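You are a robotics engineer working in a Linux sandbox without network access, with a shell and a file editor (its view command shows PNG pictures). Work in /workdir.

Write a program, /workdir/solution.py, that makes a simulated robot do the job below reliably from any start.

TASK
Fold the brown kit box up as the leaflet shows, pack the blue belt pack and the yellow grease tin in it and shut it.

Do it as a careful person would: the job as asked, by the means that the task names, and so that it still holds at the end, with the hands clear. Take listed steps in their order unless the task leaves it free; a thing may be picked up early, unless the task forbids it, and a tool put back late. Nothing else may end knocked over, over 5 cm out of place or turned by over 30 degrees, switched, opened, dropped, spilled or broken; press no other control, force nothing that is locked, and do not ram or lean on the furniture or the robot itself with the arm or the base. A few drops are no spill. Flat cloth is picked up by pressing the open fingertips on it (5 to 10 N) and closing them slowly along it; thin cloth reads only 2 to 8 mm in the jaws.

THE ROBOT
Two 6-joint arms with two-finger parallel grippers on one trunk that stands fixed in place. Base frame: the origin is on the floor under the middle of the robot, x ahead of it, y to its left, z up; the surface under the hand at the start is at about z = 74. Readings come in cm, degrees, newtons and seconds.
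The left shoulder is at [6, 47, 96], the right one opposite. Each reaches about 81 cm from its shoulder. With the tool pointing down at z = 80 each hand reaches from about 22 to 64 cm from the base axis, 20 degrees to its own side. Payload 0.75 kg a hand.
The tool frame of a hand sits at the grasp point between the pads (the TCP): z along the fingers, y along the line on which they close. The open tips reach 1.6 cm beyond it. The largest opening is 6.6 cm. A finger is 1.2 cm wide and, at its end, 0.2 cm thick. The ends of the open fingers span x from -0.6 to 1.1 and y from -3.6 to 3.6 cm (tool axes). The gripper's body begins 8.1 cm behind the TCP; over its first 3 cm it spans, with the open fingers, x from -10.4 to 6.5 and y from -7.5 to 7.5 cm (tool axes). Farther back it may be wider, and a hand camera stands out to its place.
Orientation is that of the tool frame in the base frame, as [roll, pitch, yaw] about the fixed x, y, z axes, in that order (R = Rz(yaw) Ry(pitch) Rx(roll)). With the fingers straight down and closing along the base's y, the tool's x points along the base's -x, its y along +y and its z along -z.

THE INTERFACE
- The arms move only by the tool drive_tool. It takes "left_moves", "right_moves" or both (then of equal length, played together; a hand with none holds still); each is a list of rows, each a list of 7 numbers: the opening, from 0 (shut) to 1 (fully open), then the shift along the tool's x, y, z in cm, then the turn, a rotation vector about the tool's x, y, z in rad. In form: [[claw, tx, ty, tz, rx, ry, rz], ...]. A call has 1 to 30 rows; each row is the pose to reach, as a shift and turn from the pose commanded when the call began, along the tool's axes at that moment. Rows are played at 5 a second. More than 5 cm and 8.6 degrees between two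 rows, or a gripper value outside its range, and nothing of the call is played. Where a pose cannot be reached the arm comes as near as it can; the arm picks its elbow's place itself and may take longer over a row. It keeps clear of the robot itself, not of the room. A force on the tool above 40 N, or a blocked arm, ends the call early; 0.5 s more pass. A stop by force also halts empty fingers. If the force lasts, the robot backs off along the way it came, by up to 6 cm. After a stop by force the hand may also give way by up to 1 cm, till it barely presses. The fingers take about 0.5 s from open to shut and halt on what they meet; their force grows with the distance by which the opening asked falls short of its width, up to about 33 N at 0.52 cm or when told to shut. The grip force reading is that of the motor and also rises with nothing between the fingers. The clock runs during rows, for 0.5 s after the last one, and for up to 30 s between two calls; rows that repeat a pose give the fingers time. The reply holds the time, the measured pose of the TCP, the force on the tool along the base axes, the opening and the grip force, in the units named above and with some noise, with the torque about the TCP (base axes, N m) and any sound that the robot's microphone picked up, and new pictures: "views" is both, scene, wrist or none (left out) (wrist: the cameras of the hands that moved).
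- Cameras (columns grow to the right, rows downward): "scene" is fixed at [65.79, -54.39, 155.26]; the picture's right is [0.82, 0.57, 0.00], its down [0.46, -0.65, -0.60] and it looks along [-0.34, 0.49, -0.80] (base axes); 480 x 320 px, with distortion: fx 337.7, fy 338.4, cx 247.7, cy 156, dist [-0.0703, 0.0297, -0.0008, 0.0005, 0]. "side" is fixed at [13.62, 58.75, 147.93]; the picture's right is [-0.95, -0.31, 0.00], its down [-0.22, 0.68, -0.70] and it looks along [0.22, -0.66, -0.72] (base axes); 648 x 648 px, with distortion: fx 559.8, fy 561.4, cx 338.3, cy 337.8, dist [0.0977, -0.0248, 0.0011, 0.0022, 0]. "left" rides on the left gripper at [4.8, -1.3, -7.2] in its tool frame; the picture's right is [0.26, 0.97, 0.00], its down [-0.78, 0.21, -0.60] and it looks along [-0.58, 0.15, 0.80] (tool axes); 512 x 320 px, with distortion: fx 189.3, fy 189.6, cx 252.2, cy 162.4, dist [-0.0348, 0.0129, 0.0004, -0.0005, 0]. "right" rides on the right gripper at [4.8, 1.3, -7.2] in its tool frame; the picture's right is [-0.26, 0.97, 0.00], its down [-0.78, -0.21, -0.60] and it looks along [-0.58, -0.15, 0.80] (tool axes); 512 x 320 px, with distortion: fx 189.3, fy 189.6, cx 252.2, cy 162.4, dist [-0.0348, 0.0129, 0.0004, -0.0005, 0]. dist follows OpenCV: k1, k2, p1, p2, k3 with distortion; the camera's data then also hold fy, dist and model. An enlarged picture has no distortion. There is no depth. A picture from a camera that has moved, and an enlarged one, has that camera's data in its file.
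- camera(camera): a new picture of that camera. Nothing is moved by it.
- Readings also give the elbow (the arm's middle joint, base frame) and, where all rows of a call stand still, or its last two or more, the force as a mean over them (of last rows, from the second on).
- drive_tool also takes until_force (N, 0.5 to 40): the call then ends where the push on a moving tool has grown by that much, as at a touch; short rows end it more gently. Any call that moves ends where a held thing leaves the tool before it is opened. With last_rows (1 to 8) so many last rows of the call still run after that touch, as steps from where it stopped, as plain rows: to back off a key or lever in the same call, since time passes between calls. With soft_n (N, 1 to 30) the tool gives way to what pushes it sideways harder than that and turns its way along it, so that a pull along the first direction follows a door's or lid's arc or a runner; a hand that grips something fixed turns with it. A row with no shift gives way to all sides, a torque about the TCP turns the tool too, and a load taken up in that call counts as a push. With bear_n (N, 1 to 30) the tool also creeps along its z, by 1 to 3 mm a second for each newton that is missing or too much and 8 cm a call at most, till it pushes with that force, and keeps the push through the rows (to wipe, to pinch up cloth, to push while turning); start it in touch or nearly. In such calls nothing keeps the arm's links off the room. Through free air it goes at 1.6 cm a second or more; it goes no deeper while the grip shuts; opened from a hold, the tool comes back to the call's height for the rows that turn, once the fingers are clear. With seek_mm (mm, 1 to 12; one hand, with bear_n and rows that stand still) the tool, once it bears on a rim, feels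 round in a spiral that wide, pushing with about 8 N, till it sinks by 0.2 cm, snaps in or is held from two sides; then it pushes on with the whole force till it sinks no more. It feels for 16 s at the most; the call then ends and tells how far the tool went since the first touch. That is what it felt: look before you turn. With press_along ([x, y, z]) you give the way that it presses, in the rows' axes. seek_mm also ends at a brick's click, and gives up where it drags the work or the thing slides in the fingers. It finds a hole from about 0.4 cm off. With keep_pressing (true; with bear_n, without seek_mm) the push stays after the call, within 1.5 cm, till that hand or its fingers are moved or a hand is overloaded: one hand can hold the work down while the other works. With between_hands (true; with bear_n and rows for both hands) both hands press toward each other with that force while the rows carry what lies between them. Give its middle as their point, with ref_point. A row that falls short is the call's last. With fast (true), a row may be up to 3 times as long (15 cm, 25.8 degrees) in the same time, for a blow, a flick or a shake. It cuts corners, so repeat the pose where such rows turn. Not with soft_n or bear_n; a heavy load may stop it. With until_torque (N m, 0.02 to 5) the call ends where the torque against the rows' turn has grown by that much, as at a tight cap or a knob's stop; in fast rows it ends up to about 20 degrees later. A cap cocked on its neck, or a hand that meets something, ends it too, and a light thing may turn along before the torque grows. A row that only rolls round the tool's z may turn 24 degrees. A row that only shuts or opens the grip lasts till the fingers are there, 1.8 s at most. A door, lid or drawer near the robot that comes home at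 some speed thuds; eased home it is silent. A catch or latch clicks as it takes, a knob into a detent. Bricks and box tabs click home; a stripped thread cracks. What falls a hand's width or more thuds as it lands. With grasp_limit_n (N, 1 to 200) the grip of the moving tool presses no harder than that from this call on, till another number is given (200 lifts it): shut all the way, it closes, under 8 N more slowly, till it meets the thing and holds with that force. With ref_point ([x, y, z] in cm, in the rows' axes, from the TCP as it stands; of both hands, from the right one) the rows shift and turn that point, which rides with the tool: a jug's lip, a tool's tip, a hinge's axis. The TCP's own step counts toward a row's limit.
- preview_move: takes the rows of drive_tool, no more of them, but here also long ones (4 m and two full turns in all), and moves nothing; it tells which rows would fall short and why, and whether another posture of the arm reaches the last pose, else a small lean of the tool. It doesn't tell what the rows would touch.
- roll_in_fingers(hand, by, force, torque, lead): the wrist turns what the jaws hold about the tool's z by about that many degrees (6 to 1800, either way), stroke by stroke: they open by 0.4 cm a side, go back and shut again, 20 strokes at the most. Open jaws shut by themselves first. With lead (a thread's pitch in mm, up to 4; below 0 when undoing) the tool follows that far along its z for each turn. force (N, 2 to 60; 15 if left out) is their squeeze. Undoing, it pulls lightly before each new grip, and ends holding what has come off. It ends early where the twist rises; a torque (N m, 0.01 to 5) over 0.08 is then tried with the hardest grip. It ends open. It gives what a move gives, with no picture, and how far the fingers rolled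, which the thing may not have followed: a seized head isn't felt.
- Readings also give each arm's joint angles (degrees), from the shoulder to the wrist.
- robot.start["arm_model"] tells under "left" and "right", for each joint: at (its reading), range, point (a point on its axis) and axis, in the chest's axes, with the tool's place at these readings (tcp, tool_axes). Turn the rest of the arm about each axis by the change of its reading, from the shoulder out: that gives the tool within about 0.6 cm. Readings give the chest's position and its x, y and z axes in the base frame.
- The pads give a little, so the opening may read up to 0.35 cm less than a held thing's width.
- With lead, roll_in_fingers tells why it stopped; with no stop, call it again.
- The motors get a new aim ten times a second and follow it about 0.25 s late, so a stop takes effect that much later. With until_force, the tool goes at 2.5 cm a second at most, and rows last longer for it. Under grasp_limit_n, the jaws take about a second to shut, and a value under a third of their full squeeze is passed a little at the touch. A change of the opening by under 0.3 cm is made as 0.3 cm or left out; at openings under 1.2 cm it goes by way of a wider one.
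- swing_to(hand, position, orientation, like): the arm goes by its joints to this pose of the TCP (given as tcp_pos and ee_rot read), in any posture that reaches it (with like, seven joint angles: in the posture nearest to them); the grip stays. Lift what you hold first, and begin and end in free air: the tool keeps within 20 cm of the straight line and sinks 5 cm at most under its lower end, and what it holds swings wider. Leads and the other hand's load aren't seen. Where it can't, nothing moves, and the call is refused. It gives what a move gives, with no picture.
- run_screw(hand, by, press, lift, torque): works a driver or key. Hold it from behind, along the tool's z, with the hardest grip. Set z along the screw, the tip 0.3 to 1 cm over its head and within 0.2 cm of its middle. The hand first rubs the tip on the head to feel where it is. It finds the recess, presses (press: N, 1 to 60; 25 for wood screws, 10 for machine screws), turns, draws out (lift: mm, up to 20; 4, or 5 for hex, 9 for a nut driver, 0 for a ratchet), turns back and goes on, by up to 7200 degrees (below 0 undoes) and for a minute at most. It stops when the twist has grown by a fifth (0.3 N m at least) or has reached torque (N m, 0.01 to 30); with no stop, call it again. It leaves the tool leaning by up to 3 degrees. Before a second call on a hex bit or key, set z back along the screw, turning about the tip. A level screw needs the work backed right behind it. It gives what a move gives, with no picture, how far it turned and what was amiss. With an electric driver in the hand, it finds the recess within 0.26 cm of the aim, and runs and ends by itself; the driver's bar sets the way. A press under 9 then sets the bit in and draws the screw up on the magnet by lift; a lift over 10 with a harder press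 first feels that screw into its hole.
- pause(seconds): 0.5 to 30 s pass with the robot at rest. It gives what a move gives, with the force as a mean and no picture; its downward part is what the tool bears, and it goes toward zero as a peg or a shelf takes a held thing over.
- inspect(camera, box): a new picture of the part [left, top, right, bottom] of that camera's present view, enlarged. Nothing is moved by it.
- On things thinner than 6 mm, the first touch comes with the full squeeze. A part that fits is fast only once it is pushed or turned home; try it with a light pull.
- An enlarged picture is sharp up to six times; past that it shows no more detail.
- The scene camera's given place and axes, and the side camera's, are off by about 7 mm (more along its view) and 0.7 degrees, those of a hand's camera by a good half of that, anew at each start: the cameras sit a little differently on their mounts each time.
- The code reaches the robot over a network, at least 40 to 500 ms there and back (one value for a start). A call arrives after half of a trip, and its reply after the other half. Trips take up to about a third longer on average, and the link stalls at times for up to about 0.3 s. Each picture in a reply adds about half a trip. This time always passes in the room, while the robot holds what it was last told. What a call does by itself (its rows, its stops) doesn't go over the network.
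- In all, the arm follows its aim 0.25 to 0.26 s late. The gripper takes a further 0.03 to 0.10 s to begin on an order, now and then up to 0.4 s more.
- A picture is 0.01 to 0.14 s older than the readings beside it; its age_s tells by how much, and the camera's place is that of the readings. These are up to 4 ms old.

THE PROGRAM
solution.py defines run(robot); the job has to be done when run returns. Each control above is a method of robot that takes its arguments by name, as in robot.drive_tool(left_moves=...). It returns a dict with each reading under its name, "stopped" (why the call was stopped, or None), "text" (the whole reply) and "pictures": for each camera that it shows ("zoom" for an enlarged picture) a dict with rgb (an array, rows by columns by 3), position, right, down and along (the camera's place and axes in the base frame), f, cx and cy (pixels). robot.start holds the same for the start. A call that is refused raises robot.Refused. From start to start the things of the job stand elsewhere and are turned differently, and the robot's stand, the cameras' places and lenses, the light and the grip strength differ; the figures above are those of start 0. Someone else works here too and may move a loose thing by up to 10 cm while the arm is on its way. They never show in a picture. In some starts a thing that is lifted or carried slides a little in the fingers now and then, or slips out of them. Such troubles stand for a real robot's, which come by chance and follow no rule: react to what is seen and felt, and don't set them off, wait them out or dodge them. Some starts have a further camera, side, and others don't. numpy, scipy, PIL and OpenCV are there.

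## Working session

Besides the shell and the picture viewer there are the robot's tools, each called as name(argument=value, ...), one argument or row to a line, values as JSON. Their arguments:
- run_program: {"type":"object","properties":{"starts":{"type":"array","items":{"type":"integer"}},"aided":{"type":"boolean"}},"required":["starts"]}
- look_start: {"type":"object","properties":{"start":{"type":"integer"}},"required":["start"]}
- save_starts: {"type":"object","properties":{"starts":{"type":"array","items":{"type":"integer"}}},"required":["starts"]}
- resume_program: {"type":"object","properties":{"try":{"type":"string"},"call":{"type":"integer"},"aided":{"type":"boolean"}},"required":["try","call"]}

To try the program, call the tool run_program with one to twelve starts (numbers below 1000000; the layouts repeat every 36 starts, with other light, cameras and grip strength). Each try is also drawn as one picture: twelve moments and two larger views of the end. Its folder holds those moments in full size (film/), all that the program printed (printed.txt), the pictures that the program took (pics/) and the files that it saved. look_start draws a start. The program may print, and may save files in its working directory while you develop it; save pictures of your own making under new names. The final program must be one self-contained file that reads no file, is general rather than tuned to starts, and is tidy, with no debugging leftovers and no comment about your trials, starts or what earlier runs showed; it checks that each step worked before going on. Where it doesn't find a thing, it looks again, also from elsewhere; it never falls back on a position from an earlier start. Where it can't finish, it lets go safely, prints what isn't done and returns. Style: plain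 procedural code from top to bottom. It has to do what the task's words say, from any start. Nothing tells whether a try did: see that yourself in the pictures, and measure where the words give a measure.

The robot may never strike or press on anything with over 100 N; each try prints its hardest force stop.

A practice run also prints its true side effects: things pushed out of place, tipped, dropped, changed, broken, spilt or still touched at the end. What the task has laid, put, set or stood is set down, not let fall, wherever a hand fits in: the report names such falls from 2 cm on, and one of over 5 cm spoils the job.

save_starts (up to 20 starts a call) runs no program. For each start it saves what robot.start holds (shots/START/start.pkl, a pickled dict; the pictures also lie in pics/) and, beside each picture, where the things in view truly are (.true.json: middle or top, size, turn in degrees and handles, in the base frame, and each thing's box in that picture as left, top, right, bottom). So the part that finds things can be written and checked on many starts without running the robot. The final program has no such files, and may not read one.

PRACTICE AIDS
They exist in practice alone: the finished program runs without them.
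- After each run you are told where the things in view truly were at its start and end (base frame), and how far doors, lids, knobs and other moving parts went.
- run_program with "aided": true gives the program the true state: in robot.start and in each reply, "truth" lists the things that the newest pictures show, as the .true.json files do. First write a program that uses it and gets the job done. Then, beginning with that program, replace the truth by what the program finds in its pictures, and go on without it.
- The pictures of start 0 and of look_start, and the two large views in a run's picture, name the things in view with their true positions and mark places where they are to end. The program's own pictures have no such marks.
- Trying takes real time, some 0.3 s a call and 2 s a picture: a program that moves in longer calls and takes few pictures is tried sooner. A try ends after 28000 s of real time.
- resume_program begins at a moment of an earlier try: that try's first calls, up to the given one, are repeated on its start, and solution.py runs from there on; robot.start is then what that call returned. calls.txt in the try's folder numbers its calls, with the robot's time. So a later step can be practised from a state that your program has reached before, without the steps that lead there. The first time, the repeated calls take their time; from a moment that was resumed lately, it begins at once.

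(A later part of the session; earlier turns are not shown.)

```bash
cd /workdir; cat tx.sh; cat sn.sh; cat rs.py; cat dev/x2.py; ls runs | tail -12; ls runs/093_start83 | head -30; cat dev/y96.py
```

```text
#!/bin/bash
# tx.sh run t0 t1 [keys]: per-call angles and forces
python3 - "$@" <<'P'
import sys,re
run,a,b=sys.argv[1],float(sys.argv[2]),float(sys.argv[3]); keys=(sys.argv[4] if len(sys.argv)>4 else 'BW LID FL LW RW').split()
for l in open(f'/workdir/runs/{run}/texts.txt'):
    t=float(l.split()[0])
    if a<=t<=b and 'swing_to' not in l:
        n=re.search(r"'left': (\d+), 'right': (\d+)",l).groups(); F=re.findall(r'\], \[([^\]]*)\]\)',l)
        st=re.findall(r'stopped in row \d+ \(\w+ hand\)|heard: [a-z, ]+|out of reach',l)
        print('%.0f'%t,'/'.join(n),*[w for w in l.split() if w.split('=')[0] in keys and '=' in w],'|',*['(%s)'%','.join('%.0f'%float(x) for x in f.split(',')) for f in F],*st)
P
#!/bin/bash
# sn.sh run:time ... : montage of the snapshots
python3 - "$@" <<'P'
import sys,cv2,glob,numpy as np
cols=[]
for a in sys.argv[1:]:
    r,t=a.split(':'); ims=[cv2.imread(f) for f in sorted(glob.glob('/workdir/runs/%s/snap_%04d*_s*.png'%(r,int(t))))]
    ims=[cv2.resize(i,(420,420)) for i in ims]; ims+=[0*ims[0]]*(2-len(ims)); cols.append(np.vstack(ims[:2]))
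cv2.imwrite('/workdir/v/a.png',np.hstack(cols))
P
#!/usr/bin/env python3
# rs.py run time extra.py : builds solution.py that restores the checkpoint and calls exp()
import sys,glob,base64,pickle,subprocess,re
run,t=sys.argv[1],float(sys.argv[2])
T=lambda f:float(re.findall(r'([\d.]+)\.pkl',f)[0])
f=min(glob.glob(f'runs/{run}/ck_*.pkl'),key=lambda f:abs(T(f)-t))
L=[l.split() for l in open(f'runs/{run}/calls.txt') if l[:1].isdigit()]
m=re.findall(r'ck_(\d+)_',f)
n=int(m[0]) if m else max(int(l[0]) for l in L if float(l[1])<T(f)+.5)
st=pickle.load(open(f,'rb'))
for a in st['arm'].values(): a.camera.cam={**a.camera.cam,'rgb':a.camera.cam['rgb'][...,:0]}; a.camera.cam.pop('truth',None)
open('v/resume.py','w').write('''
def run(robot):
    restore(robot,%r,%d)
    try: exp()
    except Enough: pass
    except Exception: log(traceback.format_exc())
    finally: log('END',angs(),things_true()); dump()
'''%(base64.b64encode(pickle.dumps(st)),n))
subprocess.run(['./mk.sh','dev/x2.py','v/resume.py']+sys.argv[3:])
print('call',n,[l for l in L if int(l[0])==n],f)

import traceback
sh=lambda n:n if isinstance(n,str) or n is None else n[0][0]+''.join('+-'[k<0] for k in n[1:])
def things_true(): upd(); return [(TR[n]['centre'],TR[n]['yaw'],TR[n].get('tilt')) for n in ('blue belt pack','yellow grease tin') if n in TR]
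def both():
    upd(); o=[]
    for n,k in SH.items():
        t,m=TR.get(n,{}).get('now',0),now.angles[KEY[n]]
        if (abs(t-LASTA.get(k,(0,0))[0])>2.5 or abs(m-LASTA.get(k,(0,0))[1])>4): o.append('%s=%.0f/%.0f'%(k,t,m)); LASTA[k]=(t,m)
    return ' '.join(o)
LASTA={}
def boxerr():
    b=tbox()
    if not b: return ''
    e=deg(now.box)-vec(*b[0],b[1]); e[2]=(e[2]+180)%360-180
    return '(%.0f,%.0f,%.0f) e(%.1f,%.1f,%.1f)'%(*deg(now.box),*e)
STRICT=[False]; FAILS=[]
class Enough(Exception): pass
def _act(r,plan):
    n=plan.job.name; ok=n not in still_open(['front'] if n=='top' else [n])
    log('DONE' if ok else 'FAILED',sh(n),both(),boxerr())
    if not ok:
        snap(); FAILS.append(n)
        if STRICT[0] or len(FAILS)>4: raise Enough()
for _n in ('raise_panel','turn_ear','lift_front','lock_front','shut_lid','pack'): hook(_n,after=_act)
WORK={k:(a,globals()[b.__name__],c) for k,(a,b,c) in WORK.items()}
def _hold(plan):
    s=plan.stops[0]; log('PLAN',sh(plan.job.name),plan.hand[0],'%.1f'%plan.cost,v1(s.tip[:2]),v1(s.R[:2,2]),s.side,'hold',v1(plan.helps[0][0].tip[:2]),v1(plan.helps[0][0].R[:2,2]))
hook('take_hold',before=_hold,after=lambda r,p: r or log('HOLD FAILED'))
v1=lambda v:'('+','.join(('%.1f'%x).replace('.0','').replace('-0,','0,') for x in v)+')'
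LF=[None,None]
hook('fit_outline',after=lambda r,*a: LF.__setitem__(0,r))
hook('guess_shape',after=lambda r,sht,n,e: LF.__setitem__(1,[*r[0].values(),r[1]]))
def _rb(r,shot,names,m):
    if not r: log('  read_box failed',shot.n,shot.hand,sh(names),'share %.2f'%LF[0].share,LF[0].count,names and np.array(LF[1]))
hook('read_box',after=_rb)
hook('slide_box',before=lambda g: log('SLIDE to',v1(deg(g))))
hook('drag',after=lambda r,g: r and log('  drag',boxerr())); hook('tow',after=lambda r,g: r and log('  tow',boxerr()))
hook('prise_once',after=lambda r,*a: log('  prise %.0f'%r))
hook('hoist_lid',after=lambda r,*a: log('  lift',angs(),'|',mine()))
hook('carry',after=lambda r,p: log('CARRY',p.job.name,p.hand[0],'%.1f'%p.cost,r,deg(p.job.thing.pose),things_true()))
hook('look_at_thing',after=lambda r,t,h: log('  seen',h[0],things_true()[t.name[0]=='g'] if len(things_true())>1 else '',t.name,deg(t.pose),deg(pose_in_box(t.pose))))
hook('survey',after=lambda r: log('leaflet',now.leaflet.foot,'edge',now.table.inward[:,0],now.table.corner,[deg(t.pose) for t in now.things]))
_print=print
def print(*a,**k):
    if 'file' in k: return _print(*a,**k)
    _print(*a); log('PRINT',*a)
    if a[0].startswith('Trying'):
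        FAILS.append(0)
        if STRICT[0] or len(FAILS)>4: raise Enough()
_run=run
def run(robot):
    try: _run(robot)
    except Enough: pass
    except Exception: log(traceback.format_exc()); raise
    finally: log('END',angs(),things_true()); dump()
import copy,base64
def _ck(*a):
    st={k:v for k,v in vars(now).items() if k not in ('robot','reading','failed')}
    pickle.dump(st,open('ck_%d_%.0f.pkl'%(CALLS[0],now.reading['time']),'wb'))
CALLS=[0]
hook('look_at_box',after=_ck); hook('survey',after=_ck); hook('look_at_thing',after=_ck)
def snap(tag=''):
    for c in ('scene','side'):
        cam=now.robot.start['pictures'].get(c) if 'pictures' in now.robot.start else None
        cam=cam or SNAPCAM.get(c)
        if not cam: continue
        eye,axes=given_pose(cam); u=project(cam,(world(0,SNAPY[0],5)-eye)@axes); r=cam['f']*19/length(world(0,0,0)-eye)
        H,W=(320,480) if c=='scene' else (648,648)
        b=[int(max(0,u[0]-r)),int(max(0,u[1]-r)),int(min(W,u[0]+r)),int(min(H,u[1]+r))]
        cv2.imwrite('snap_%04.0f%s_%s.png'%(now.reading['time'],tag,c),now.robot.inspect(camera=c,box=b)['pictures']['zoom']['rgb'][...,::-1])
SNAPCAM={}; SNAPY=[4]
_play=play
def play(*a,**k):
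    try: return _play(*a,**k)
    except Trouble: snap(); raise
VERBOSE=set(); INOP=[None]
_follow=follow
def some(keys): return ' '.join(w for w in angs().split() if w.split('=')[0] in keys.split())
def heard(): return re.findall('heard:.*',now.reading['text'])
def follow(hand,stops,pace=0.8,**o):
    if INOP[0] is None: return _follow(hand,stops,pace,**o)
    for i,s in enumerate(stops):
        _follow(hand,[s],pace,**{**o,'rest':o.get('rest',1) if i==len(stops)-1 else 0})
        log('    ',hand[0],s.tip,'off',tip_at(hand,s.side)-s.tip,'w %.1f'%jaws(hand),some(INOP[0]),*heard())
def verbose(fn,keys,cond=lambda p:True):
    def b(p,*a):
        if cond(p): upd(now.robot.camera(camera='scene')); INOP[0]=keys
    hook(fn,before=b,after=lambda *a: INOP.__setitem__(0,None))
    global WORK; WORK={k:(a,globals()[b.__name__],c) for k,(a,b,c) in WORK.items()}
def restore(robot,blob,n):
    CALLS[0]=n
    for c in ('scene','side'):
        try: SNAPCAM[c]=robot.camera(camera=c)['pictures'][c]; CALLS[0]+=1
        except robot.Refused: pass
    vars(now).update(pickle.loads(base64.b64decode(blob))); now.robot=Spy(robot); now.reading=robot.start; now.failed=[]; now.shut=False
    if not hasattr(now,'table'): now.table=SimpleNamespace(inward=now.edge.axes[:,:2],corner=vec(now.edge.distance,-50 if now.edge.axes[0,0]>.9 else -68))
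    for a in now.arm.values(): a.load=0
    now.packed=[p if np.ndim(p) else grid((2*p,5*p),(-4,0,4),(2.3,)) for p in now.packed]
class Spy:
    def __init__(s,r): s.r=r; s.Refused=r.Refused; s.start=r.start
    def __getattr__(s,n):
        def f(*a,**k):
            r=getattr(s.r,n)(*a,**k); CALLS[0]+=1
            if n not in('camera','inspect'):
                with open('texts.txt','a') as o: _print('%.1f'%r['time'],n,{h:len(k.get(h+'_moves',[])) for h in HANDS},' | '.join(l for l in r['text'].split('\n') if not re.match(r'(time|left_|right_|chest|truth|left joints|right joints)',l)),(upd(r),angs0())[1],'W=%.1f/%.1f'%tuple(r[h+'_gripper_width'] for h in HANDS),*[(r[h+'_joint angles'],r[h+'_force']) for h in HANDS],file=o)
            return r
        return f
_run2=run
def run(robot): _run2(Spy(robot))

def angs0(): return ' '.join(f"{s}={TR[n]['now']:.0f}" for n,s in SH.items() if n in TR and abs(TR[n]['now'])>0.9)
088_start36
089_start36
090_start37
091_start37
092_start40
092_start41
092_start43
092_start45
093_start54
093_start63
093_start81
093_start83
calls.txt
ck_103_233.pkl
ck_107_240.pkl
ck_119_268.pkl
ck_134_310.pkl
ck_140_325.pkl
ck_159_359.pkl
ck_169_394.pkl
ck_176_413.pkl
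ck_185_445.pkl
ck_194_482.pkl
ck_200_500.pkl
ck_209_533.pkl
ck_219_569.pkl
ck_225_584.pkl
ck_234_616.pkl
ck_243_640.pkl
ck_249_656.pkl
ck_262_685.pkl
ck_278_720.pkl
ck_295_757.pkl
ck_325_816.pkl
ck_333_851.pkl
ck_338_865.pkl
ck_351_894.pkl
ck_358_918.pkl
ck_371_944.pkl
ck_380_977.pkl
ck_386_993.pkl
ck_401_1025.pkl
def exp():
    now.box=vec(*tbox()[0],np.radians(tbox()[1])) if tbox() else now.box
    def rise(h,tip,R,g,r,extra=np.zeros(3)):
        follow(h,[stop(tip+r*UP+extra,R,g,0)],0.6,rest=2)
        return tip_at(h)[2]-tip[2]
    for where,z0 in (((-6,19),CARD),((-5,-7.1),5.6)):
        att=lambda skew,lean,sg,side: along_edge(-BACK,sg*skew,side,lean)@rot_z(np.pi/2)
        opts=list(product((1,-1),(1,-1),(1,-1)))
        ways=[(0,[stop((where[0]*m,where[1],z0+tip_drop(R)),R,0,0,-30*UP,{'front':90})]) for m,sg,side in opts for R in [att(48,-10,sg,side)]]
        job=make_job('front',ways,holds_on(FLOOR_PLACES[FLOOR_PLACES[:,1]<3] if z0>1 else LID_PLACES),now.angles)
        plan=choose(job,now.box,now.things)
        if not plan.hand: log('no plan',where); continue
        h=plan.hand; m,sg,side=opts[plan.index]
        if not take_hold(plan): log('no hold'); continue
        log('CASE',h,plan.stops[0].tip,'hold',plan.helps[0][0].tip)
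        approach(h,plan.stops[0]); k=0
        for skew in (36,40,43,46,50):
          for lean in (0,-14):
            for F in (18,25,33):
                R=att(skew,lean,sg,side); k+=1
                tip=vec(where[0]*m+0.15*(k%7-3),where[1],z0+tip_drop(R)); zs=[]
                follow(h,[stop(tip+1.2*UP,R,0)],0.5,rest=0)
                for f in (5,18,F):
                    if f>18: f=min(f,length(now.arm[h].push)+35-length(now.reading[h+'_force']))
                    follow(h,[stop(tip,R,0,0,-f*UP)],0.5,rest=2); zs.append(tip_at(h)-tip)
                tip=tip+zs[-1]
                r=rise(h,tip,R,0,1.6)
                log(' ',skew,lean,'F %.0f'%f,'z',v2([z[2] for z in zs]),'rise %.2f'%r,'STUCK' if r<1.45 else '')
                if r<1.45:
                    for name,act in (('roll',lambda:rise(h,tip,att(skew-15,lean,sg,side),0,1.6)),('roll2',lambda:rise(h,tip,att(skew-30,lean,sg,side),0,1.6)),
                                 ('roll3',lambda:rise(h,tip,att(skew-45,lean,sg,side),0,1.6)),('open',lambda:rise(h,tip,att(skew-45,lean,sg,side),0.4,1.6))):
                        r=act(); log('    ',name,'%.2f'%r,tip_at(h)-tip,'pin',tip_at(OTHER[h])-plan.helps[0][0].tip)
                        if r>1.45: break
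                    else:
                        snap(); return
        follow(h,[stop(tip+4*UP,R,0)])
v2=lambda v:' '.join('%.2f'%x for x in v)
```

```bash
cd /workdir; ./tx.sh 093_start83 1150 1262 "BW LID FL LW RW"; echo; grep -n "lid\|lift" runs/093_start83/log.txt | cut -c1-260 | head; ls runs/093_start83/ | grep -v ck_; ls runs/093_start83/ck_* | tail -12; cat src/i_fold.py
```

```text
1151 0/7 LW=88 RW=90 FL=70 | (0,-1,-0) (3,6,-1)
1158 0/26 LW=88 RW=90 FL=70 | (-1,-0,1) (1,1,1)
1159 0/4 LW=88 RW=90 FL=70 | (0,0,-1) (-2,-2,4)
1161 0/5 LW=88 RW=90 FL=70 | (0,0,-0) (-0,-2,13)
1166 19/0 LW=88 RW=90 FL=70 | (-2,8,0) (-0,-1,12)
1170 9/0 LW=88 RW=90 FL=70 | (-2,7,-1) (-0,-1,12)
1173 9/0 LW=88 RW=90 FL=70 | (-3,13,-1) (-0,-1,13)
1178 15/0 LW=88 RW=90 FL=70 | (7,-3,-3) (-1,-0,12)
1181 12/0 LW=88 RW=90 FL=75 | (-6,3,3) (0,-1,12)
1188 30/0 LID=9 LW=88 RW=90 FL=26 | (9,-10,1) (-0,0,11)
1194 26/0 LW=88 RW=90 FL=59 | (-1,0,-3) (0,1,12)
1197 9/0 LW=88 RW=90 FL=59 | (5,-4,-0) (0,-0,12)
1201 11/0 LW=88 RW=90 FL=59 | (-6,0,3) (-0,0,12)
1208 30/0 BW=66 LID=8 LW=88 RW=90 FL=59 | (-6,5,1) (0,-1,12)
1212 18/0 BW=90 LID=54 LW=88 RW=90 FL=59 | (-4,6,3) (-0,-0,12)
1215 0/12 BW=90 LID=54 LW=88 RW=90 FL=59 | (-4,5,3) (3,3,-3)
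1221 0/24 BW=88 LID=57 LW=88 RW=90 FL=100 | (-3,4,2) (-5,-6,3)
1222 3/3 BW=84 LID=65 LW=88 RW=90 FL=113 | (-3,7,4) (-4,-7,3)
1224 6/6 BW=86 LID=77 LW=88 RW=90 FL=73 | (-5,7,2) (0,-1,4)
1226 5/5 BW=87 LID=82 LW=88 RW=90 FL=64 | (-5,8,2) (1,1,4)
1228 4/4 BW=90 LID=83 LW=88 RW=90 FL=56 | (-5,6,4) (2,1,2)
1231 0/13 BW=90 LID=83 LW=88 RW=90 FL=55 | (-4,5,5) (4,3,-5)
1233 8/0 BW=90 LID=86 LW=88 RW=90 FL=30 | (-2,3,8) (4,2,-3)
1234 2/0 BW=90 LID=87 LW=88 RW=90 FL=23 | (-3,4,10) (3,2,-3)
1235 2/0 BW=90 LID=89 LW=88 RW=90 FL=4 | (-1,2,11) (3,2,-3)
1238 11/0 BW=87 LID=78 LW=88 RW=90 FL=30 | (5,-4,-4) (3,3,-4)
1243 0/18 BW=87 LID=78 LW=88 RW=90 FL=30 | (3,-3,-2) (-0,1,-3)
1246 13/0 BW=51 LID=52 LW=88 RW=90 FL=31 | (4,-3,0) (1,1,-2)
1251 0/11 BW=51 LID=52 LW=88 RW=90 FL=31 | (3,-1,1) (-2,-4,-1)
1256 13/0 BW=55 LID=55 LW=88 RW=90 FL=31 | (-3,6,-1) (-2,-4,0)
1262 11/0 BW=55 LID=53 LW=88 RW=90 FL=31 | (5,-3,1) (-2,-3,1)

70: 1151 PLAN lid l 2.7 (0,28.7) (-0.2,-0.3) 0 hold (0,-6.9) (-0.2,0.7)
71: 1197   lift LS=90 RS=89 LF=90 RF=90 LB=91 RB=91 FW=90 WT=89 IW=90 LW=88 RW=90 FL=59 | LS=90 RS=90 LF=90 RF=90 LB=91 RB=91 FW=90 WT=90 IW=90 BW=19 LID=4 LW=136 RW=89 FL=65
72: 1251   read_box failed 72 right lid share 0.93 194 [24.   90.   -1.51]
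73: 1256 FAILED lid LB=89/91 RB=88/91 BW=55/91 LID=55/19 LW=88/136 FL=31/65 (36,1,-12) e(0.7,2.5,-0.5)
78: 1310 PLAN lid l 2.5 (0,28.7) (-0,-0.3) 0 hold (0,-6.9) (-0.2,0.7)
79: 1377   read_box failed 78 right lid share 0.48 90 [90.   90.   63.71]
80: 1382   read_box failed 79 left lid share 0.92 57 [48.  78.   2.8]
81: 1395   read_box failed 80 right lid share 0.38 54 [90.   90.   52.69]
82: 1400   read_box failed 81 left lid share 0.90 55 [48.   84.    2.67]
83: 1404   read_box failed 82 right lid share 0.64 89 [84.   90.   42.88]
calls.txt
data.pkl
film
film.png
log.txt
pics
printed.txt
snap_0685_scene.png
snap_0685_side.png
snap_0720_scene.png
snap_0720_side.png
snap_1256_scene.png
snap_1256_side.png
snap_1417_scene.png
snap_1417_side.png
solution.py
texts.txt
runs/093_start83/ck_469_1197.pkl
runs/093_start83/ck_489_1256.pkl
runs/093_start83/ck_501_1286.pkl
runs/093_start83/ck_509_1310.pkl
runs/093_start83/ck_516_1331.pkl
runs/093_start83/ck_546_1417.pkl
runs/093_start83/ck_54_118.pkl
runs/093_start83/ck_556_1442.pkl
runs/093_start83/ck_563_1459.pkl
runs/093_start83/ck_59_137.pkl
runs/093_start83/ck_78_172.pkl
runs/093_start83/ck_83_196.pkl

# ---------------------------------------------------------------- raising walls, wings and the flap

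PRISE_FORCE, PRESS_FORCE = 12, 30
SKEWS = (0, 12, -12, 24, -24, 36, -36, 46, -46)
# For each kind of panel: how far it is bent, with what force at the most, and the angle at which it then rests.
FOLDS = {"side": (170, 22, 90), "wing": (172, 15, 92), "flap": (136, 9, 75), "top": (120, 0, 0)}


def along_edge(out, skew, side, lean):
    """Axes for a hand whose fingers close across an edge, with the finger on one side outermost:
    tilted along the edge by skew, and outward by lean."""
    skew, lean = np.radians([skew, lean])
    down = -np.sin(lean) * out - np.cos(lean) * UP
    return frame(np.cos(skew) * down + np.sin(skew) * vec(-out[1], out[0], 0),
                 side * (np.cos(lean) * out - np.sin(lean) * UP))


def spoke(out, angle):
    return out * np.cos(np.radians(angle)) + UP * np.sin(np.radians(angle))


def hinge(name):
    """The foot of a crease's middle, the way out from it, and how far out the edge lies that it is lifted by."""
    panel = PANELS["inner" if name == "top" else name]
    return panel.pivot * (1, 1, 0), panel.out, ((panel.outline - panel.pivot[:2]) @ panel.out[:2]).max()


def prise_stops(name, shift, R, side):
    """The outer finger comes down on the table and slides against a flat panel's edge."""
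    root, out, width = hinge(name)
    root = root + shift * PANELS[name].axis + UP * tip_drop(R)
    return [stop(root + out * (width + 0.8) + 0.3 * UP, R, 1, side, bends={}),
            stop(root + out * (width + 0.8), R, 1, side, -2.5 * UP),
            stop(root + out * width, R, 1, side, -6 * out - 2 * UP),
            stop(root + width * spoke(out, 20), R, 1, side, -PRISE_FORCE * out, {name: 20}),
            stop(root + width * spoke(out, 60), R, 1, side, bends={name: 60})]


def crease_stops(name, shift, R, side):
    """The outer finger gets under a lifted panel and turns it well past upright, since card springs back."""
    def at(radius, angle, rise, push=(0, 0, 0), bends=None):
        return stop(root + radius * spoke(out, angle) + UP * rise, R, 1, side, push, bends)

    (root, out, width), most = hinge(name), FOLDS[kind(name)][0]
    root = root + shift * PANELS[name].axis + UP * tip_drop(R)
    stops = [at(width + 0.9, 0, 0.35, bends={name: 20})]
    stops += [at(width, a, -1.4, -3 * out, {name: a} if a == 90 else None) for a in range(20, 91, 14)]
    stops += [at(width - 1.4, a, 0.4 * np.sin(np.radians(a - 90)), a / 30 * spoke(out, a + 90), {name: a} if a == most else None)
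              for a in np.linspace(90, most, 6)[1:]]
    return stops + [at(width, most - 25, 0.6), at(width, min(115, most - 25), 2.2, bends={name: 90})]


def panel_job(name, state):
    out = PANELS[name].out
    shifts = -out[0] * vec(1, 3) if name in WINGS else (0, -3, 3)
    ways = [(abs(skew) / 90 + abs(shift) / 15 + (lean > 7) * 0.15 + (second != 10) * 0.2,
             prise_stops(name, shift, along_edge(out, skew, side, lean), side)
             + crease_stops(name, shift, along_edge(out, skew, side, second), side))
            for shift, skew, side, (lean, second) in product(shifts, SKEWS, (1, -1), ((7, 10), (7, 0), (14, 10), (14, 22)))]
    places = LID_PLACES if "lid" in chain(name) else FLOOR_PLACES
    return make_job(name, ways, holds_on(places), state)


def prise_once(hand, name, stops, top, force):
    """Press a fingertip against a panel's edge and lift it by friction; tell how high it got."""
    (_, out, width), R, side, holder = hinge(name), stops[0].R, stops[0].side, OTHER[hand]

    def at(angle, facing, lift):
        press = force * np.interp(facing, (45, 75), (1, 0.3))
        return stop(root + width * spoke(out, angle), R, 1, side,
                    lift * spoke(out, facing + 90) - press * spoke(out, 0.9 * facing))

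    play({hand: line(hand, [in_world(s) for s in stops[:2]], 0.5)}, rest=0)
    play({hand: line(hand, [in_world(stops[2])], 0.5), holder: bearing(holder, 3 * out)})
    start, held = tip_at(hand, side) - width * out, tip_at(holder)
    root, angle = start, 0
    arc = [at(0, 0, -1)] + [at(a, a, a / 4) for a in (4, 8, 12)]
    for _ in range(9):
        counter = 0.75 * force * out * np.cos(np.radians(angle))
        play({hand: line(hand, [in_world(s) for s in arc], 0.6), holder: bearing(holder, counter)}, rest=0)
        here, root = tip_at(hand, side), start + out * np.clip((tip_at(holder) - held) @ out, -2, 0)
        along, high = (here - root) @ out, here[2] - root[2]
        if np.hypot(along, high) < width - 1:
            break
        angle = np.degrees(np.arctan2(high, along))
        if angle > top - 4:
            break
        arc = [at(min(angle + ahead, top), angle + 0.7 * ahead, 3.5) for ahead in (5, 10, 15)]
    clear = stops[0].tip + 0.2 * out + UP * (high + 0.3)
    back = [in_world(stop(p, R, 1, side)) for p in (here + 0.3 * (clear - here), clear)]
    play({hand: line(hand, back), holder: bearing(holder)}, rest=0)
    return angle


def prise(plan, top):
    """Bring the hand to a panel's edge, and lift that if it lies flat; tell whether there is room under it."""
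    lifted = sum(now.angles[name] for name in chain("inner" if plan.job.name == "top" else plan.job.name)) > 14
    approach(plan.hand, plan.stops[5 * lifted], 1.2)
    return lifted or any(prise_once(plan.hand, plan.job.name, plan.stops, top, PRISE_FORCE + more) > 0.65 * top
                         for more in (1, 4, 5))


def push_home(hand, s, most, near=0.3):
    """Push harder the way that a stop pushes, up to some force, till the finger has got near that stop."""
    arm, along = now.arm[hand], unit(s.push)
    while (s.tip - tip_at(hand, s.side)) @ along > near and length(arm.push) < most:
        play({hand: [step(arm.q, arm.grip, arm.push + 3 * way(*along))]}, rest=1)


def raise_panel(plan):
    """Lift a panel, crease it, and see how it stands."""
    hand, name = plan.hand, plan.job.name
    _, force, resting = FOLDS[kind(name)]
    if prise(plan, 56):
        follow(hand, plan.stops[5:-2], 0.7)
        push_home(hand, plan.stops[-3], force)
        follow(hand, plan.stops[-2:], rest=0)
        now.angles.update({name: resting, **ears_of(name, -38)})
    look_at_box(name)


# ---------------------------------------------------------------- turning the ears in

def ear_stops(name, first, side):
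    """Take an ear between the pads and turn it round its crease. As card springs back, the hand then comes down
    astride the ear and the side wall, and squeezes the one against the other."""
    def radial(angle):
        return vec(-s * np.sin(np.radians(angle)), end * np.cos(np.radians(angle)), 0)

    def pinch(angle, width, rise=0, push=0, bends=None):
        heading = np.clip(angle, 10, 105)
        across = radial(heading + 90)
        tip = root + 3.9 * radial(angle) + 0.6 * radial(heading) + UP * rise
        return stop(tip, frame(-UP, -side * across), width / OPENING, 0, push * across, bends)

    def astride(angle, rise=0, push=0, bends=None):
        tip = root + 3.8 * radial(angle) - 0.9 * radial(angle + 90) + (0.3 * s, 0, rise)
        width = np.interp(angle, (100, 120, 135), (11, 9.7, 9.4)) - s * tip[0]
        return stop(tip, square, width / OPENING, -side, push * radial(angle + 90), bends)

    _, s, end = name
    root, square = vec(9.15 * s, 7.32 * end, 2.9), frame(-UP, vec(side * s, 0, 0))
    stops = [pinch(first, 5.5, 3.5, bends={}), pinch(first, 5.5, bends={name: first}), pinch(max(first, 10), 0)]
    stops += [pinch(max(a, first), 0, 0, 1.5, {name: a} if a in (50, 115) else None) for a in (25, 50, 75, 100, 115)]
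    stops += [pinch(90, 0), pinch(68, 0), pinch(68, 2), pinch(68, 2, 3.5, bends={name: 68}),
              astride(40, 3.5), astride(40)]
    stops += [astride(a, 0, (a - 60) / 20) for a in (70, 90, 105, 120, 135, 150)]
    squeeze = stop(root + (-0.7 * s, -3.5 * end, 0), square, 0, bends={name: 160, ("side", s): 90})
    return stops + [squeeze, astride(135), astride(110), astride(80), astride(80, 3.5, bends={name: 90})]


def ear_job(name, state):
    return make_job(name, [(0, ear_stops(name, state[name], side)) for side in (1, -1)], holds_on(FLOOR_PLACES), state)


def turn_ear(plan):
    """Turn an ear in; unless the pads feel it both at first and at last, see where it is."""
    hand, name, stops = plan.hand, plan.job.name, plan.stops
    approach(hand, stops[0], 0.1)
    follow(hand, stops[:3], rest=3)
    felt = jaws(hand) > 0.08
    if felt:
        follow(hand, stops[3:20], rest=0)
        follow(hand, stops[20:21], rest=6, squeeze=8)
        felt = 0.6 < jaws(hand) < 2.8
        follow(hand, stops[21:], rest=0)
    else:
        follow(hand, stops[1::-1], rest=0)
    now.angles[name] = 90 if felt else 50
    look_at_box(None if felt else name)


# ---------------------------------------------------------------- the front wall and its roll

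def lift_stops(R):
    """Pinch the upright inner wall, and carry it round the front wall's crease and part of the way back."""
    def at(angle, width, push=0, rise=0, bend=None):
        tip = vec(0, -7.66, 3.9 + rise + tip_drop(R)) + 5.3 * spoke(-BACK, angle)
        return stop(tip, R, width / OPENING, 0, push * spoke(-BACK, angle + 90), bend and rolled(angle, bend))

    return ([at(0, 0, bend=90)] + [at(a, 0, 3) for a in (15, 30, 45, 60, 75)]
            + [at(90, 0, 4, bend=5), at(72, 0), at(55, 0), at(55, 2), at(55, 2, rise=3.5, bend=40)])


def lift_job(name, state):
    ways = [(abs(skew) / 90 + (lean > 7) * 0.15,
             prise_stops(name, 0, along_edge(-BACK, skew, side, lean), side)
             + crease_stops(name, 0, along_edge(-BACK, skew, side, 5), side)[:-2]
             + lift_stops(along_edge(-BACK, skew, side, 0)))
            for skew, side, lean in product(SKEWS, (1, -1), (7, 14))]
    return make_job(name, ways, holds_on(FLOOR_PLACES), {**state, "front": 0})


def lift_front(plan):
    """Raise the front wall by its inner wall, so that it stays up enough for fingers to get under it."""
    hand, lifting = plan.hand, plan.stops[-11:]
    if prise(plan, 72):
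        follow(hand, plan.stops[5:-11] + lifting[:1], 0.7, rest=3)
        now.angles.update(rolled(0, 60))
        if jaws(hand) > 0.08:
            follow(hand, lifting[1:], 0.7, rest=0)
            now.angles.update(rolled(40, 42))
        else:
            follow(hand, [stop(lifting[0].tip + UP * rise, lifting[0].R, 0.3) for rise in (0, 4)], rest=0)
    look_at_box("front")


def roll_stops(state, x, skew, side):
    """The inner finger bends the inner wall over, the outer one pushes the front wall upright, and only then is
    the inner wall rolled down behind the ears. In the end the double wall is loosely between the pads."""
    def at(y, z, width, lean=0, push=(0, 0), bends=None):
        R = along_edge(-BACK, skew, side, lean)
        return stop((x, y, z + tip_drop(R)), R, width / OPENING, -side, (0, *push), bends)

    def on_wall(front, bend, width=6, off=0, bends=None):
        normal = spoke(-BACK, front + bend + 90)
        tip = vec(0, -7.66, 0) + 5.9 * spoke(-BACK, front) + 3 * spoke(-BACK, front + bend) - (0.15 + off) * normal
        return at(*tip[1:], width, 30, (0, 0) if off else 1.5 * normal[1:], bends)

    front, bend = (state["front"], state["top"] + state["inner"]) if state["front"] > 10 else (40, 40)
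    stops = [on_wall(front, bend, off=1.8, bends=rolled(front, bend))]
    stops += [on_wall(*angles) for angles in np.linspace((front, bend), (62, 102), 4)[:3]] + [on_wall(62, 102, 4.2)]
    stops += [at(-6, 6.5, 4.2, 30, (1.5, -1.5)), at(-4.45, 6.5, 4.2, 30, (5, -1.5), rolled(90, 80))]
    stops += [at(-4.5, 6.3, 4.2, 28, (1, -1.5)), at(-4.35, 5.2, 4, 18, (0.5, -2)), at(-4.5, 4.2, 3.7, 8, (0, -2.5)),
              at(-4.9, 3.1, 3.3, 2, (-1, -2)), at(-5.4, 2.2, 2.9, 0, (-1.5, -1.5)), at(-5.3, 0.8, 3, push=(0, -2))]
    return stops + [at(-6.3, 0.7, 1.6, push=(-1, -2)), at(-6.95, 0.7, 0.75, push=(0, -1), bends=rolled(90, 180)),
                    at(-6.3, 0.8, 2.2), at(-6.3, 7, 2.2, bends=rolled(90, 180))]


def roll_job(name, state):
    """While one hand holds the rolled wall, the other presses on its top. Its fingertips lie across the wall,
    level or lower inside, so that they bear on the inner wall; with more skew they would dig into the card."""
    ways = [(abs(skew) / 60 + abs(x) / 20, roll_stops(state, x, skew, side))
            for x, skew, side in product((0, 4, -4), SKEWS[:5], (1, -1))]
    job = make_job(name, ways, holds_on(FLOOR_PLACES), state)
    presses = [(abs(skew) / 150 + (lean / 60) ** 2, [stop((x, -6.95, 5.7 + tip_drop(R)), R, 0, 0, -PRESS_FORCE * UP, {})])
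               for x, skew, side, lean in product((-7, -4, 0, 4, 7), SKEWS[:7], (1, -1), (-4, -14, -26, -38))
               for R in [along_edge(-BACK, skew, side, lean) @ rot_z(np.pi / 2)]]
    shut = {**state, **rolled(90, 180)}
    job.helps.append((bundle(presses, [(raised(card_points(shut)), raised(card_points(shut, ["front", *SIDES])))]), [2, 3]))
    return job


def press_tabs(hand, stops, press):
    """Press on the rolled wall's top with the other hand, here and there across it and ever harder, while the jaws
    hold it loosely, till the tabs click home. The press stays on till the first hand has left."""
    def bear(force, rest):
        follow(presser, [stop(tip, press.R, 0, 0, -force * UP)], 0.5, rest=rest)

    presser = OTHER[hand]
    let_go(presser)
    approach(presser, press)
    aside = tip_at(hand, stops[0].side)[1] - press.tip[1]
    for shift in (0.2, 0.55, -0.15, 0.9, -0.5):
        tip = press.tip + (aside + shift) * BACK
        follow(presser, [stop(tip + 1.2 * UP, press.R, 0)], 0.5, rest=0)
        bear(6, 1)
        for force, width in ((20, 1.0), (27, 1.0), (31, 0.6), (31, 1.05), (35, 0.6), (35, 1.05)):
            if now.clicks < 2 and tip_at(presser)[2] > tip[2] - 0.7:
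                play({hand: [step(now.arm[hand].q, width / OPENING)]}, rest=2)
                bear(min(force, length(now.arm[presser].push) + 35 - length(now.reading[presser + "_force"])), 2)
        if now.clicks >= 2:
            bear(15, 0)
            follow(hand, stops[1:], rest=0)
        follow(presser, [stop(tip + rise * (UP - press.R[:, 2]), press.R, 0) for rise in (0.15, 1.6)], 0.6)
        if now.clicks >= 2:
            return


def roll_in(plan):
    """Push the front wall up till it is felt to meet the sides, roll the inner wall in and have it pressed home."""
    hand, side = plan.hand, plan.stops[0].side
    approach(hand, plan.stops[0], 0.1)
    follow(hand, plan.stops[:7], 0.7, rest=2)
    aside = np.clip(tip_at(hand, -side)[1] + 7.8, -0.7, 0.7) * BACK
    stops = [stop(s.tip + aside, s.R, s.grip, side, s.push) for s in plan.stops[7:]]
    follow(hand, stops[:2], 0.7)
    for s in stops[2:6]:
        follow(hand, [s], 0.7)
        if tip_at(hand, side)[2] > s.tip[2] + 2:
            break
        push_home(hand, s, 10, 0.8)
    else:
        follow(hand, stops[6:8], 0.7, rest=3)
        now.angles.update(rolled(90, 180))
        press_tabs(hand, stops[7:], plan.helps[1][0])
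    if now.clicks < 2:  # the inner wall springs back, and would hook a finger that went straight up
        x, _, z = tip_at(hand, side)
        way_out = ((-4.5, z), (-2.5, max(z, 2)), (-2, 6), (-4, 12))
        follow(hand, [stop((x, y, z), stops[5].R, 1 if y > -4.2 else 0.6, side) for y, z in way_out], rest=0)
        now.angles.update(rolled(50, 90))


def lock_front(plan):
    """The front wall is locked once both tabs have clicked home, whatever else happens."""
    now.clicks = 0
    try:
        roll_in(plan)
    finally:
        if now.clicks >= 2:
            now.locked = [name for name in PANELS if kind(name) in ("front", "top", "inner", "side")]
            now.locked += [("ear", s, -1) for s in (1, -1)]
            now.angles.update(dict.fromkeys(now.locked, 90))
    look_at_box(None if now.locked else "front")
```

```bash
cd /workdir; for r in 092_start40 092_start43 093_start81 083_start37 083_start58 093_start63; do t=$(grep "  lift" runs/$r/log.txt | head -1 | awk '{print $(NF>0?1:1)}' ); t=$(grep "  lift" runs/$r/log.txt | head -1 | grep -o '[0-9]\+' | head -1); echo "== $r $t"; grep "PLAN lid" runs/$r/log.txt | head -1; ./tx.sh $r $((t+10)) $((t+52)) "BW LID FL" | cut -c1-90; done
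```

```text
== 092_start40 1237
 1192 PLAN lid r 1.0 (0,28.7) (-0,-0.3) 0 hold (0,-6.9) (0,0.7)
1247 0/30 BW=66 LID=8 FL=66 | (2,1,12) (0,-2,-4)
1252 0/18 BW=90 LID=53 FL=66 | (1,1,13) (-5,-4,3)
1255 12/0 BW=90 LID=52 FL=66 | (8,-8,-4) (-4,-2,3)
1260 24/0 BW=89 LID=55 FL=105 | (-8,12,2) (-4,-2,2)
1261 3/3 BW=88 LID=56 FL=123 | (-9,11,2) (-3,-3,4)
1263 6/6 BW=85 LID=69 FL=126 | (2,1,2) (-5,-5,5)
1265 5/5 BW=86 LID=76 FL=127 | (3,1,1) (-5,-5,4)
1266 4/4 BW=87 LID=82 FL=110 | (9,-8,-4) (-4,-4,4)
1270 13/0 BW=87 LID=83 FL=93 | (6,-7,-4) (-4,-4,3)
1272 0/8 BW=88 LID=94 FL=86 | (6,-6,-4) (-4,-2,4)
1275 0/11 BW=88 LID=94 FL=86 | (5,-6,-4) (1,-1,-5)
1279 17/0 BW=88 LID=94 FL=86 | (4,-4,1) (1,0,-3)
1282 0/10 BW=88 LID=94 FL=86 | (6,-3,0) (5,2,2)
1286 0/8 BW=88 LID=94 FL=86 | (3,-3,0) (-5,-2,1)
1288 0/5 BW=88 LID=94 FL=86 | (2,-2,0) (5,1,2)
== 092_start43 1108
 1061 PLAN lid r 0.9 (0,28.7) (-0,-0.3) 0 hold (0,-6.9) (0.4,0.7)
1122 0/18 BW=90 LID=53 FL=67 | (-1,2,13) (-4,-5,3)
1125 12/0 BW=90 LID=54 FL=67 | (4,-4,-4) (-3,-4,3)
1130 24/0 BW=90 LID=54 FL=99 | (-5,7,2) (-2,-3,3)
1132 3/3 BW=88 LID=59 FL=112 | (-6,7,2) (-3,-4,3)
1134 6/6 BW=85 LID=71 FL=114 | (1,1,2) (-4,-6,4)
1135 5/5 BW=86 LID=78 FL=111 | (-0,2,3) (-5,-6,5)
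1137 4/4 BW=87 LID=83 FL=93 | (1,-1,2) (-4,-5,4)
1140 13/0 BW=87 LID=83 FL=93 | (5,-4,-4) (-3,-5,3)
1142 0/8 BW=89 LID=92 FL=88 | (4,-4,-4) (-4,-4,4)
1145 0/11 BW=88 LID=92 FL=88 | (3,-2,-4) (2,1,-4)
1149 18/0 BW=88 LID=92 FL=88 | (4,-3,1) (2,1,-4)
1152 0/12 BW=88 LID=92 FL=88 | (4,-2,1) (4,1,2)
1157 0/10 BW=88 LID=92 FL=88 | (3,-1,1) (-4,-4,-1)
1160 0/7 BW=88 LID=92 FL=88 | (2,-1,0) (5,3,2)
== 093_start81 1151
 1099 PLAN lid r 1.0 (0,28.7) (-0,-0.3) 0 hold (0,-6.9) (0.2,0.7)
1162 0/30 BW=66 LID=8 FL=64 | (-1,0,17) (-0,-1,-3)
1166 0/18 BW=90 LID=52 FL=64 | (-1,2,17) (-3,-4,3)
1169 12/0 BW=90 LID=52 FL=64 | (4,-4,-4) (-2,-3,3)
1175 24/0 BW=90 LID=54 FL=98 | (-4,5,3) (-2,-2,2)
1176 3/3 BW=89 LID=56 FL=113 | (-5,7,2) (-1,-2,4)
1178 6/6 BW=85 LID=71 FL=115 | (0,1,2) (-4,-6,4)
1180 5/5 BW=86 LID=78 FL=111 | (0,1,2) (-4,-5,3)
1181 4/4 BW=87 LID=83 FL=93 | (1,-0,2) (-3,-5,4)
1185 13/0 BW=87 LID=83 FL=93 | (4,-5,-4) (-3,-3,4)
1187 0/8 BW=88 LID=92 FL=88 | (4,-4,-4) (-1,-1,3)
1190 0/11 BW=88 LID=92 FL=88 | (3,-3,-4) (2,2,-4)
1194 18/0 BW=88 LID=92 FL=88 | (4,-4,0) (4,3,-3)
1198 0/12 BW=88 LID=92 FL=88 | (3,-2,0) (4,2,2)
1202 0/10 BW=88 LID=92 FL=88 | (3,-2,-0) (-5,-3,-0)
== 083_start37 1144
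 1100 PLAN lid l 0.7 (0,28.7) (-0,-0.3) 0 hold (0,-6.9) (-0.4,0.7)
1155 30/0 BW=66 LID=8 FL=67 | (-0,2,-4) (-0,-1,11)
1159 18/0 BW=90 LID=55 FL=67 | (-4,4,4) (1,2,9)
1166 0/30 BW=90 LID=52 FL=67 | (-4,3,3) (-5,-4,2)
1168 0/6 BW=90 LID=53 FL=104 | (-4,4,2) (-5,-7,3)
1169 3/3 BW=89 LID=56 FL=117 | (-3,4,4) (-6,-8,2)
1171 6/6 BW=85 LID=69 FL=112 | (-2,5,4) (1,-0,2)
1173 5/5 BW=86 LID=78 FL=102 | (-4,5,4) (-1,-1,2)
1174 4/4 BW=87 LID=84 FL=93 | (-4,4,4) (1,0,2)
1178 0/13 BW=87 LID=84 FL=93 | (-2,2,3) (4,4,-4)
1180 8/0 BW=88 LID=93 FL=87 | (-4,4,6) (4,5,-4)
1183 11/0 BW=88 LID=93 FL=87 | (1,-1,-4) (4,4,-3)
1187 0/18 BW=88 LID=93 FL=87 | (1,-1,-4) (4,2,2)
1190 11/0 BW=88 LID=93 FL=87 | (4,-2,1) (4,2,0)
1195 9/0 BW=88 LID=93 FL=87 | (-5,3,0) (4,2,0)
== 083_start58 1061
 1009 PLAN lid l 1.0 (0,28.7) (-0.2,-0.3) 0 hold (0,-6.9) (-0.4,0.7)
1075 18/0 BW=90 LID=55 FL=67 | (-6,4,4) (1,2,11)
1081 0/30 BW=90 LID=53 FL=67 | (-3,3,2) (-4,-6,2)
1083 0/6 BW=89 LID=55 FL=106 | (-4,2,4) (-5,-9,2)
1084 3/3 BW=88 LID=56 FL=118 | (-2,3,3) (-5,-10,2)
1086 6/6 BW=85 LID=70 FL=115 | (-2,4,4) (-0,-1,3)
1088 5/5 BW=86 LID=76 FL=111 | (-1,3,3) (0,-1,3)
1089 4/4 BW=87 LID=83 FL=93 | (-4,3,2) (0,2,2)
1092 0/13 BW=87 LID=83 FL=93 | (-4,4,3) (4,5,-4)
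1094 8/0 BW=88 LID=93 FL=87 | (-3,4,3) (4,4,-4)
1097 11/0 BW=88 LID=93 FL=87 | (2,-1,-4) (3,4,-4)
1102 0/19 BW=88 LID=93 FL=87 | (1,-1,-4) (4,3,1)
1104 11/0 BW=88 LID=93 FL=87 | (4,-4,2) (4,4,1)
1109 8/0 BW=88 LID=93 FL=87 | (0,-1,3) (2,1,0)
1111 5/0 BW=88 LID=93 FL=87 | (-0,0,-4) (2,2,0)
== 093_start63 1435
 1391 PLAN lid r 1.1 (0,28.7) (-0,-0.3) 0 hold (0,-6.9) (0.2,0.7)
1445 0/30 BW=65 LID=7 FL=62 | (-1,1,16) (-1,-1,-4)
1450 0/18 BW=90 LID=53 FL=62 | (-1,0,15) (-6,-5,4)
1452 12/0 BW=90 LID=52 FL=62 | (5,-3,-4) (-4,-4,3)
1458 24/0 BW=86 LID=61 FL=96 | (-4,5,3) (-1,-1,3)
1459 3/3 BW=84 LID=65 FL=108 | (-3,5,4) (-3,-4,3)
1461 6/6 BW=86 LID=76 FL=90 | (1,1,4) (-4,-5,3)
1463 5/5 BW=90 LID=72 FL=95 | (-1,4,4) (-7,-10,10)
1464 0/2 BW=90 LID=71 FL=96 | (-2,4,4) (-7,-12,14)
1465 4/4 BW=90 LID=71 FL=96 | (1,1,4) (-5,-12,16)
1466 0/2 BW=90 LID=71 FL=96 | (0,1,5) (-6,-11,19)
1470 13/0 BW=90 LID=71 FL=95 | (5,-4,-4) (-6,-11,17)
1472 0/9 BW=88 LID=64 FL=68 | (4,-3,-4) (7,6,-2)
1477 22/0 BW=85 LID=67 FL=74 | (-4,5,2) (4,4,-2)
1478 3/3 BW=85 LID=68 FL=92 | (-4,7,2) (-3,-4,3)
1480 6/6 BW=86 LID=77 FL=82 | (-0,2,5) (-5,-6,3)
1482 5/5 BW=86 LID=77 FL=82 | (-5,9,18) (-10,-18,16)
1483 0/2 BW=86 LID=77 FL=81 | (-6,9,17) (-11,-19,18)
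1485 4/4 BW=86 LID=77 FL=81 | (-2,6,15) (-10,-18,19)
1486 0/2 BW=86 LID=76 FL=82 | (-2,6,15) (-9,-18,22)
```

```bash
cd /workdir; cat mk.sh; ls dev | tr '\n' ' '; cat dev/hook*.py dev/z*.py 2>/dev/null | head -80; cat dev/strict.py; cat lg.sh
```

```text
#!/bin/bash
cd /workdir; cat src/[a-y]_*.py dev/devlib.py "$@" > solution.py; python3 -m py_compile solution.py
ck.py collect1.py devlib.py e1.py e10.py e11.py e12.py e13.py e14.py e15.py e16.py e17.py e18.py e19.py e2.py e20.py e21.py e22.py e23.py e24.py e25.py e26.py e27.py e3.py e4.py e5.py e6.py e7.py e8.py e9.py ed.py geo.py kin.py lib0.py lib1.py lidlib.py maps.py mont.py off.py ortho.py pl.py sheet.py sim.py strict.py summ.py t1.py t10.py t11.py t12.py t13.py t14.py t15.py t16.py t17.py t18.py t19.py t2.py t20.py t21.py t22.py t23.py t24.py t25.py t26.py t3.py t4.py t5.py t6.py t7.py t8.py t9.py util.py vis.py x1.py x2.py y1.py y2.py y3.py y4.py y5.py y6.py y7.py y8.py y9.py y90.py y91.py y92.py y93.py y94.py y95.py y96.py STRICT[0]=True
#!/bin/bash
# lg.sh [grep -v pattern] [width]: logs of the last run
cd /workdir; n=$(ls runs | tail -1 | cut -c1-3); for d in runs/${n}_*; do echo "== $d"; grep -v "${1:-^$}" $d/log.txt | cut -c1-${2:-200}; done
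```

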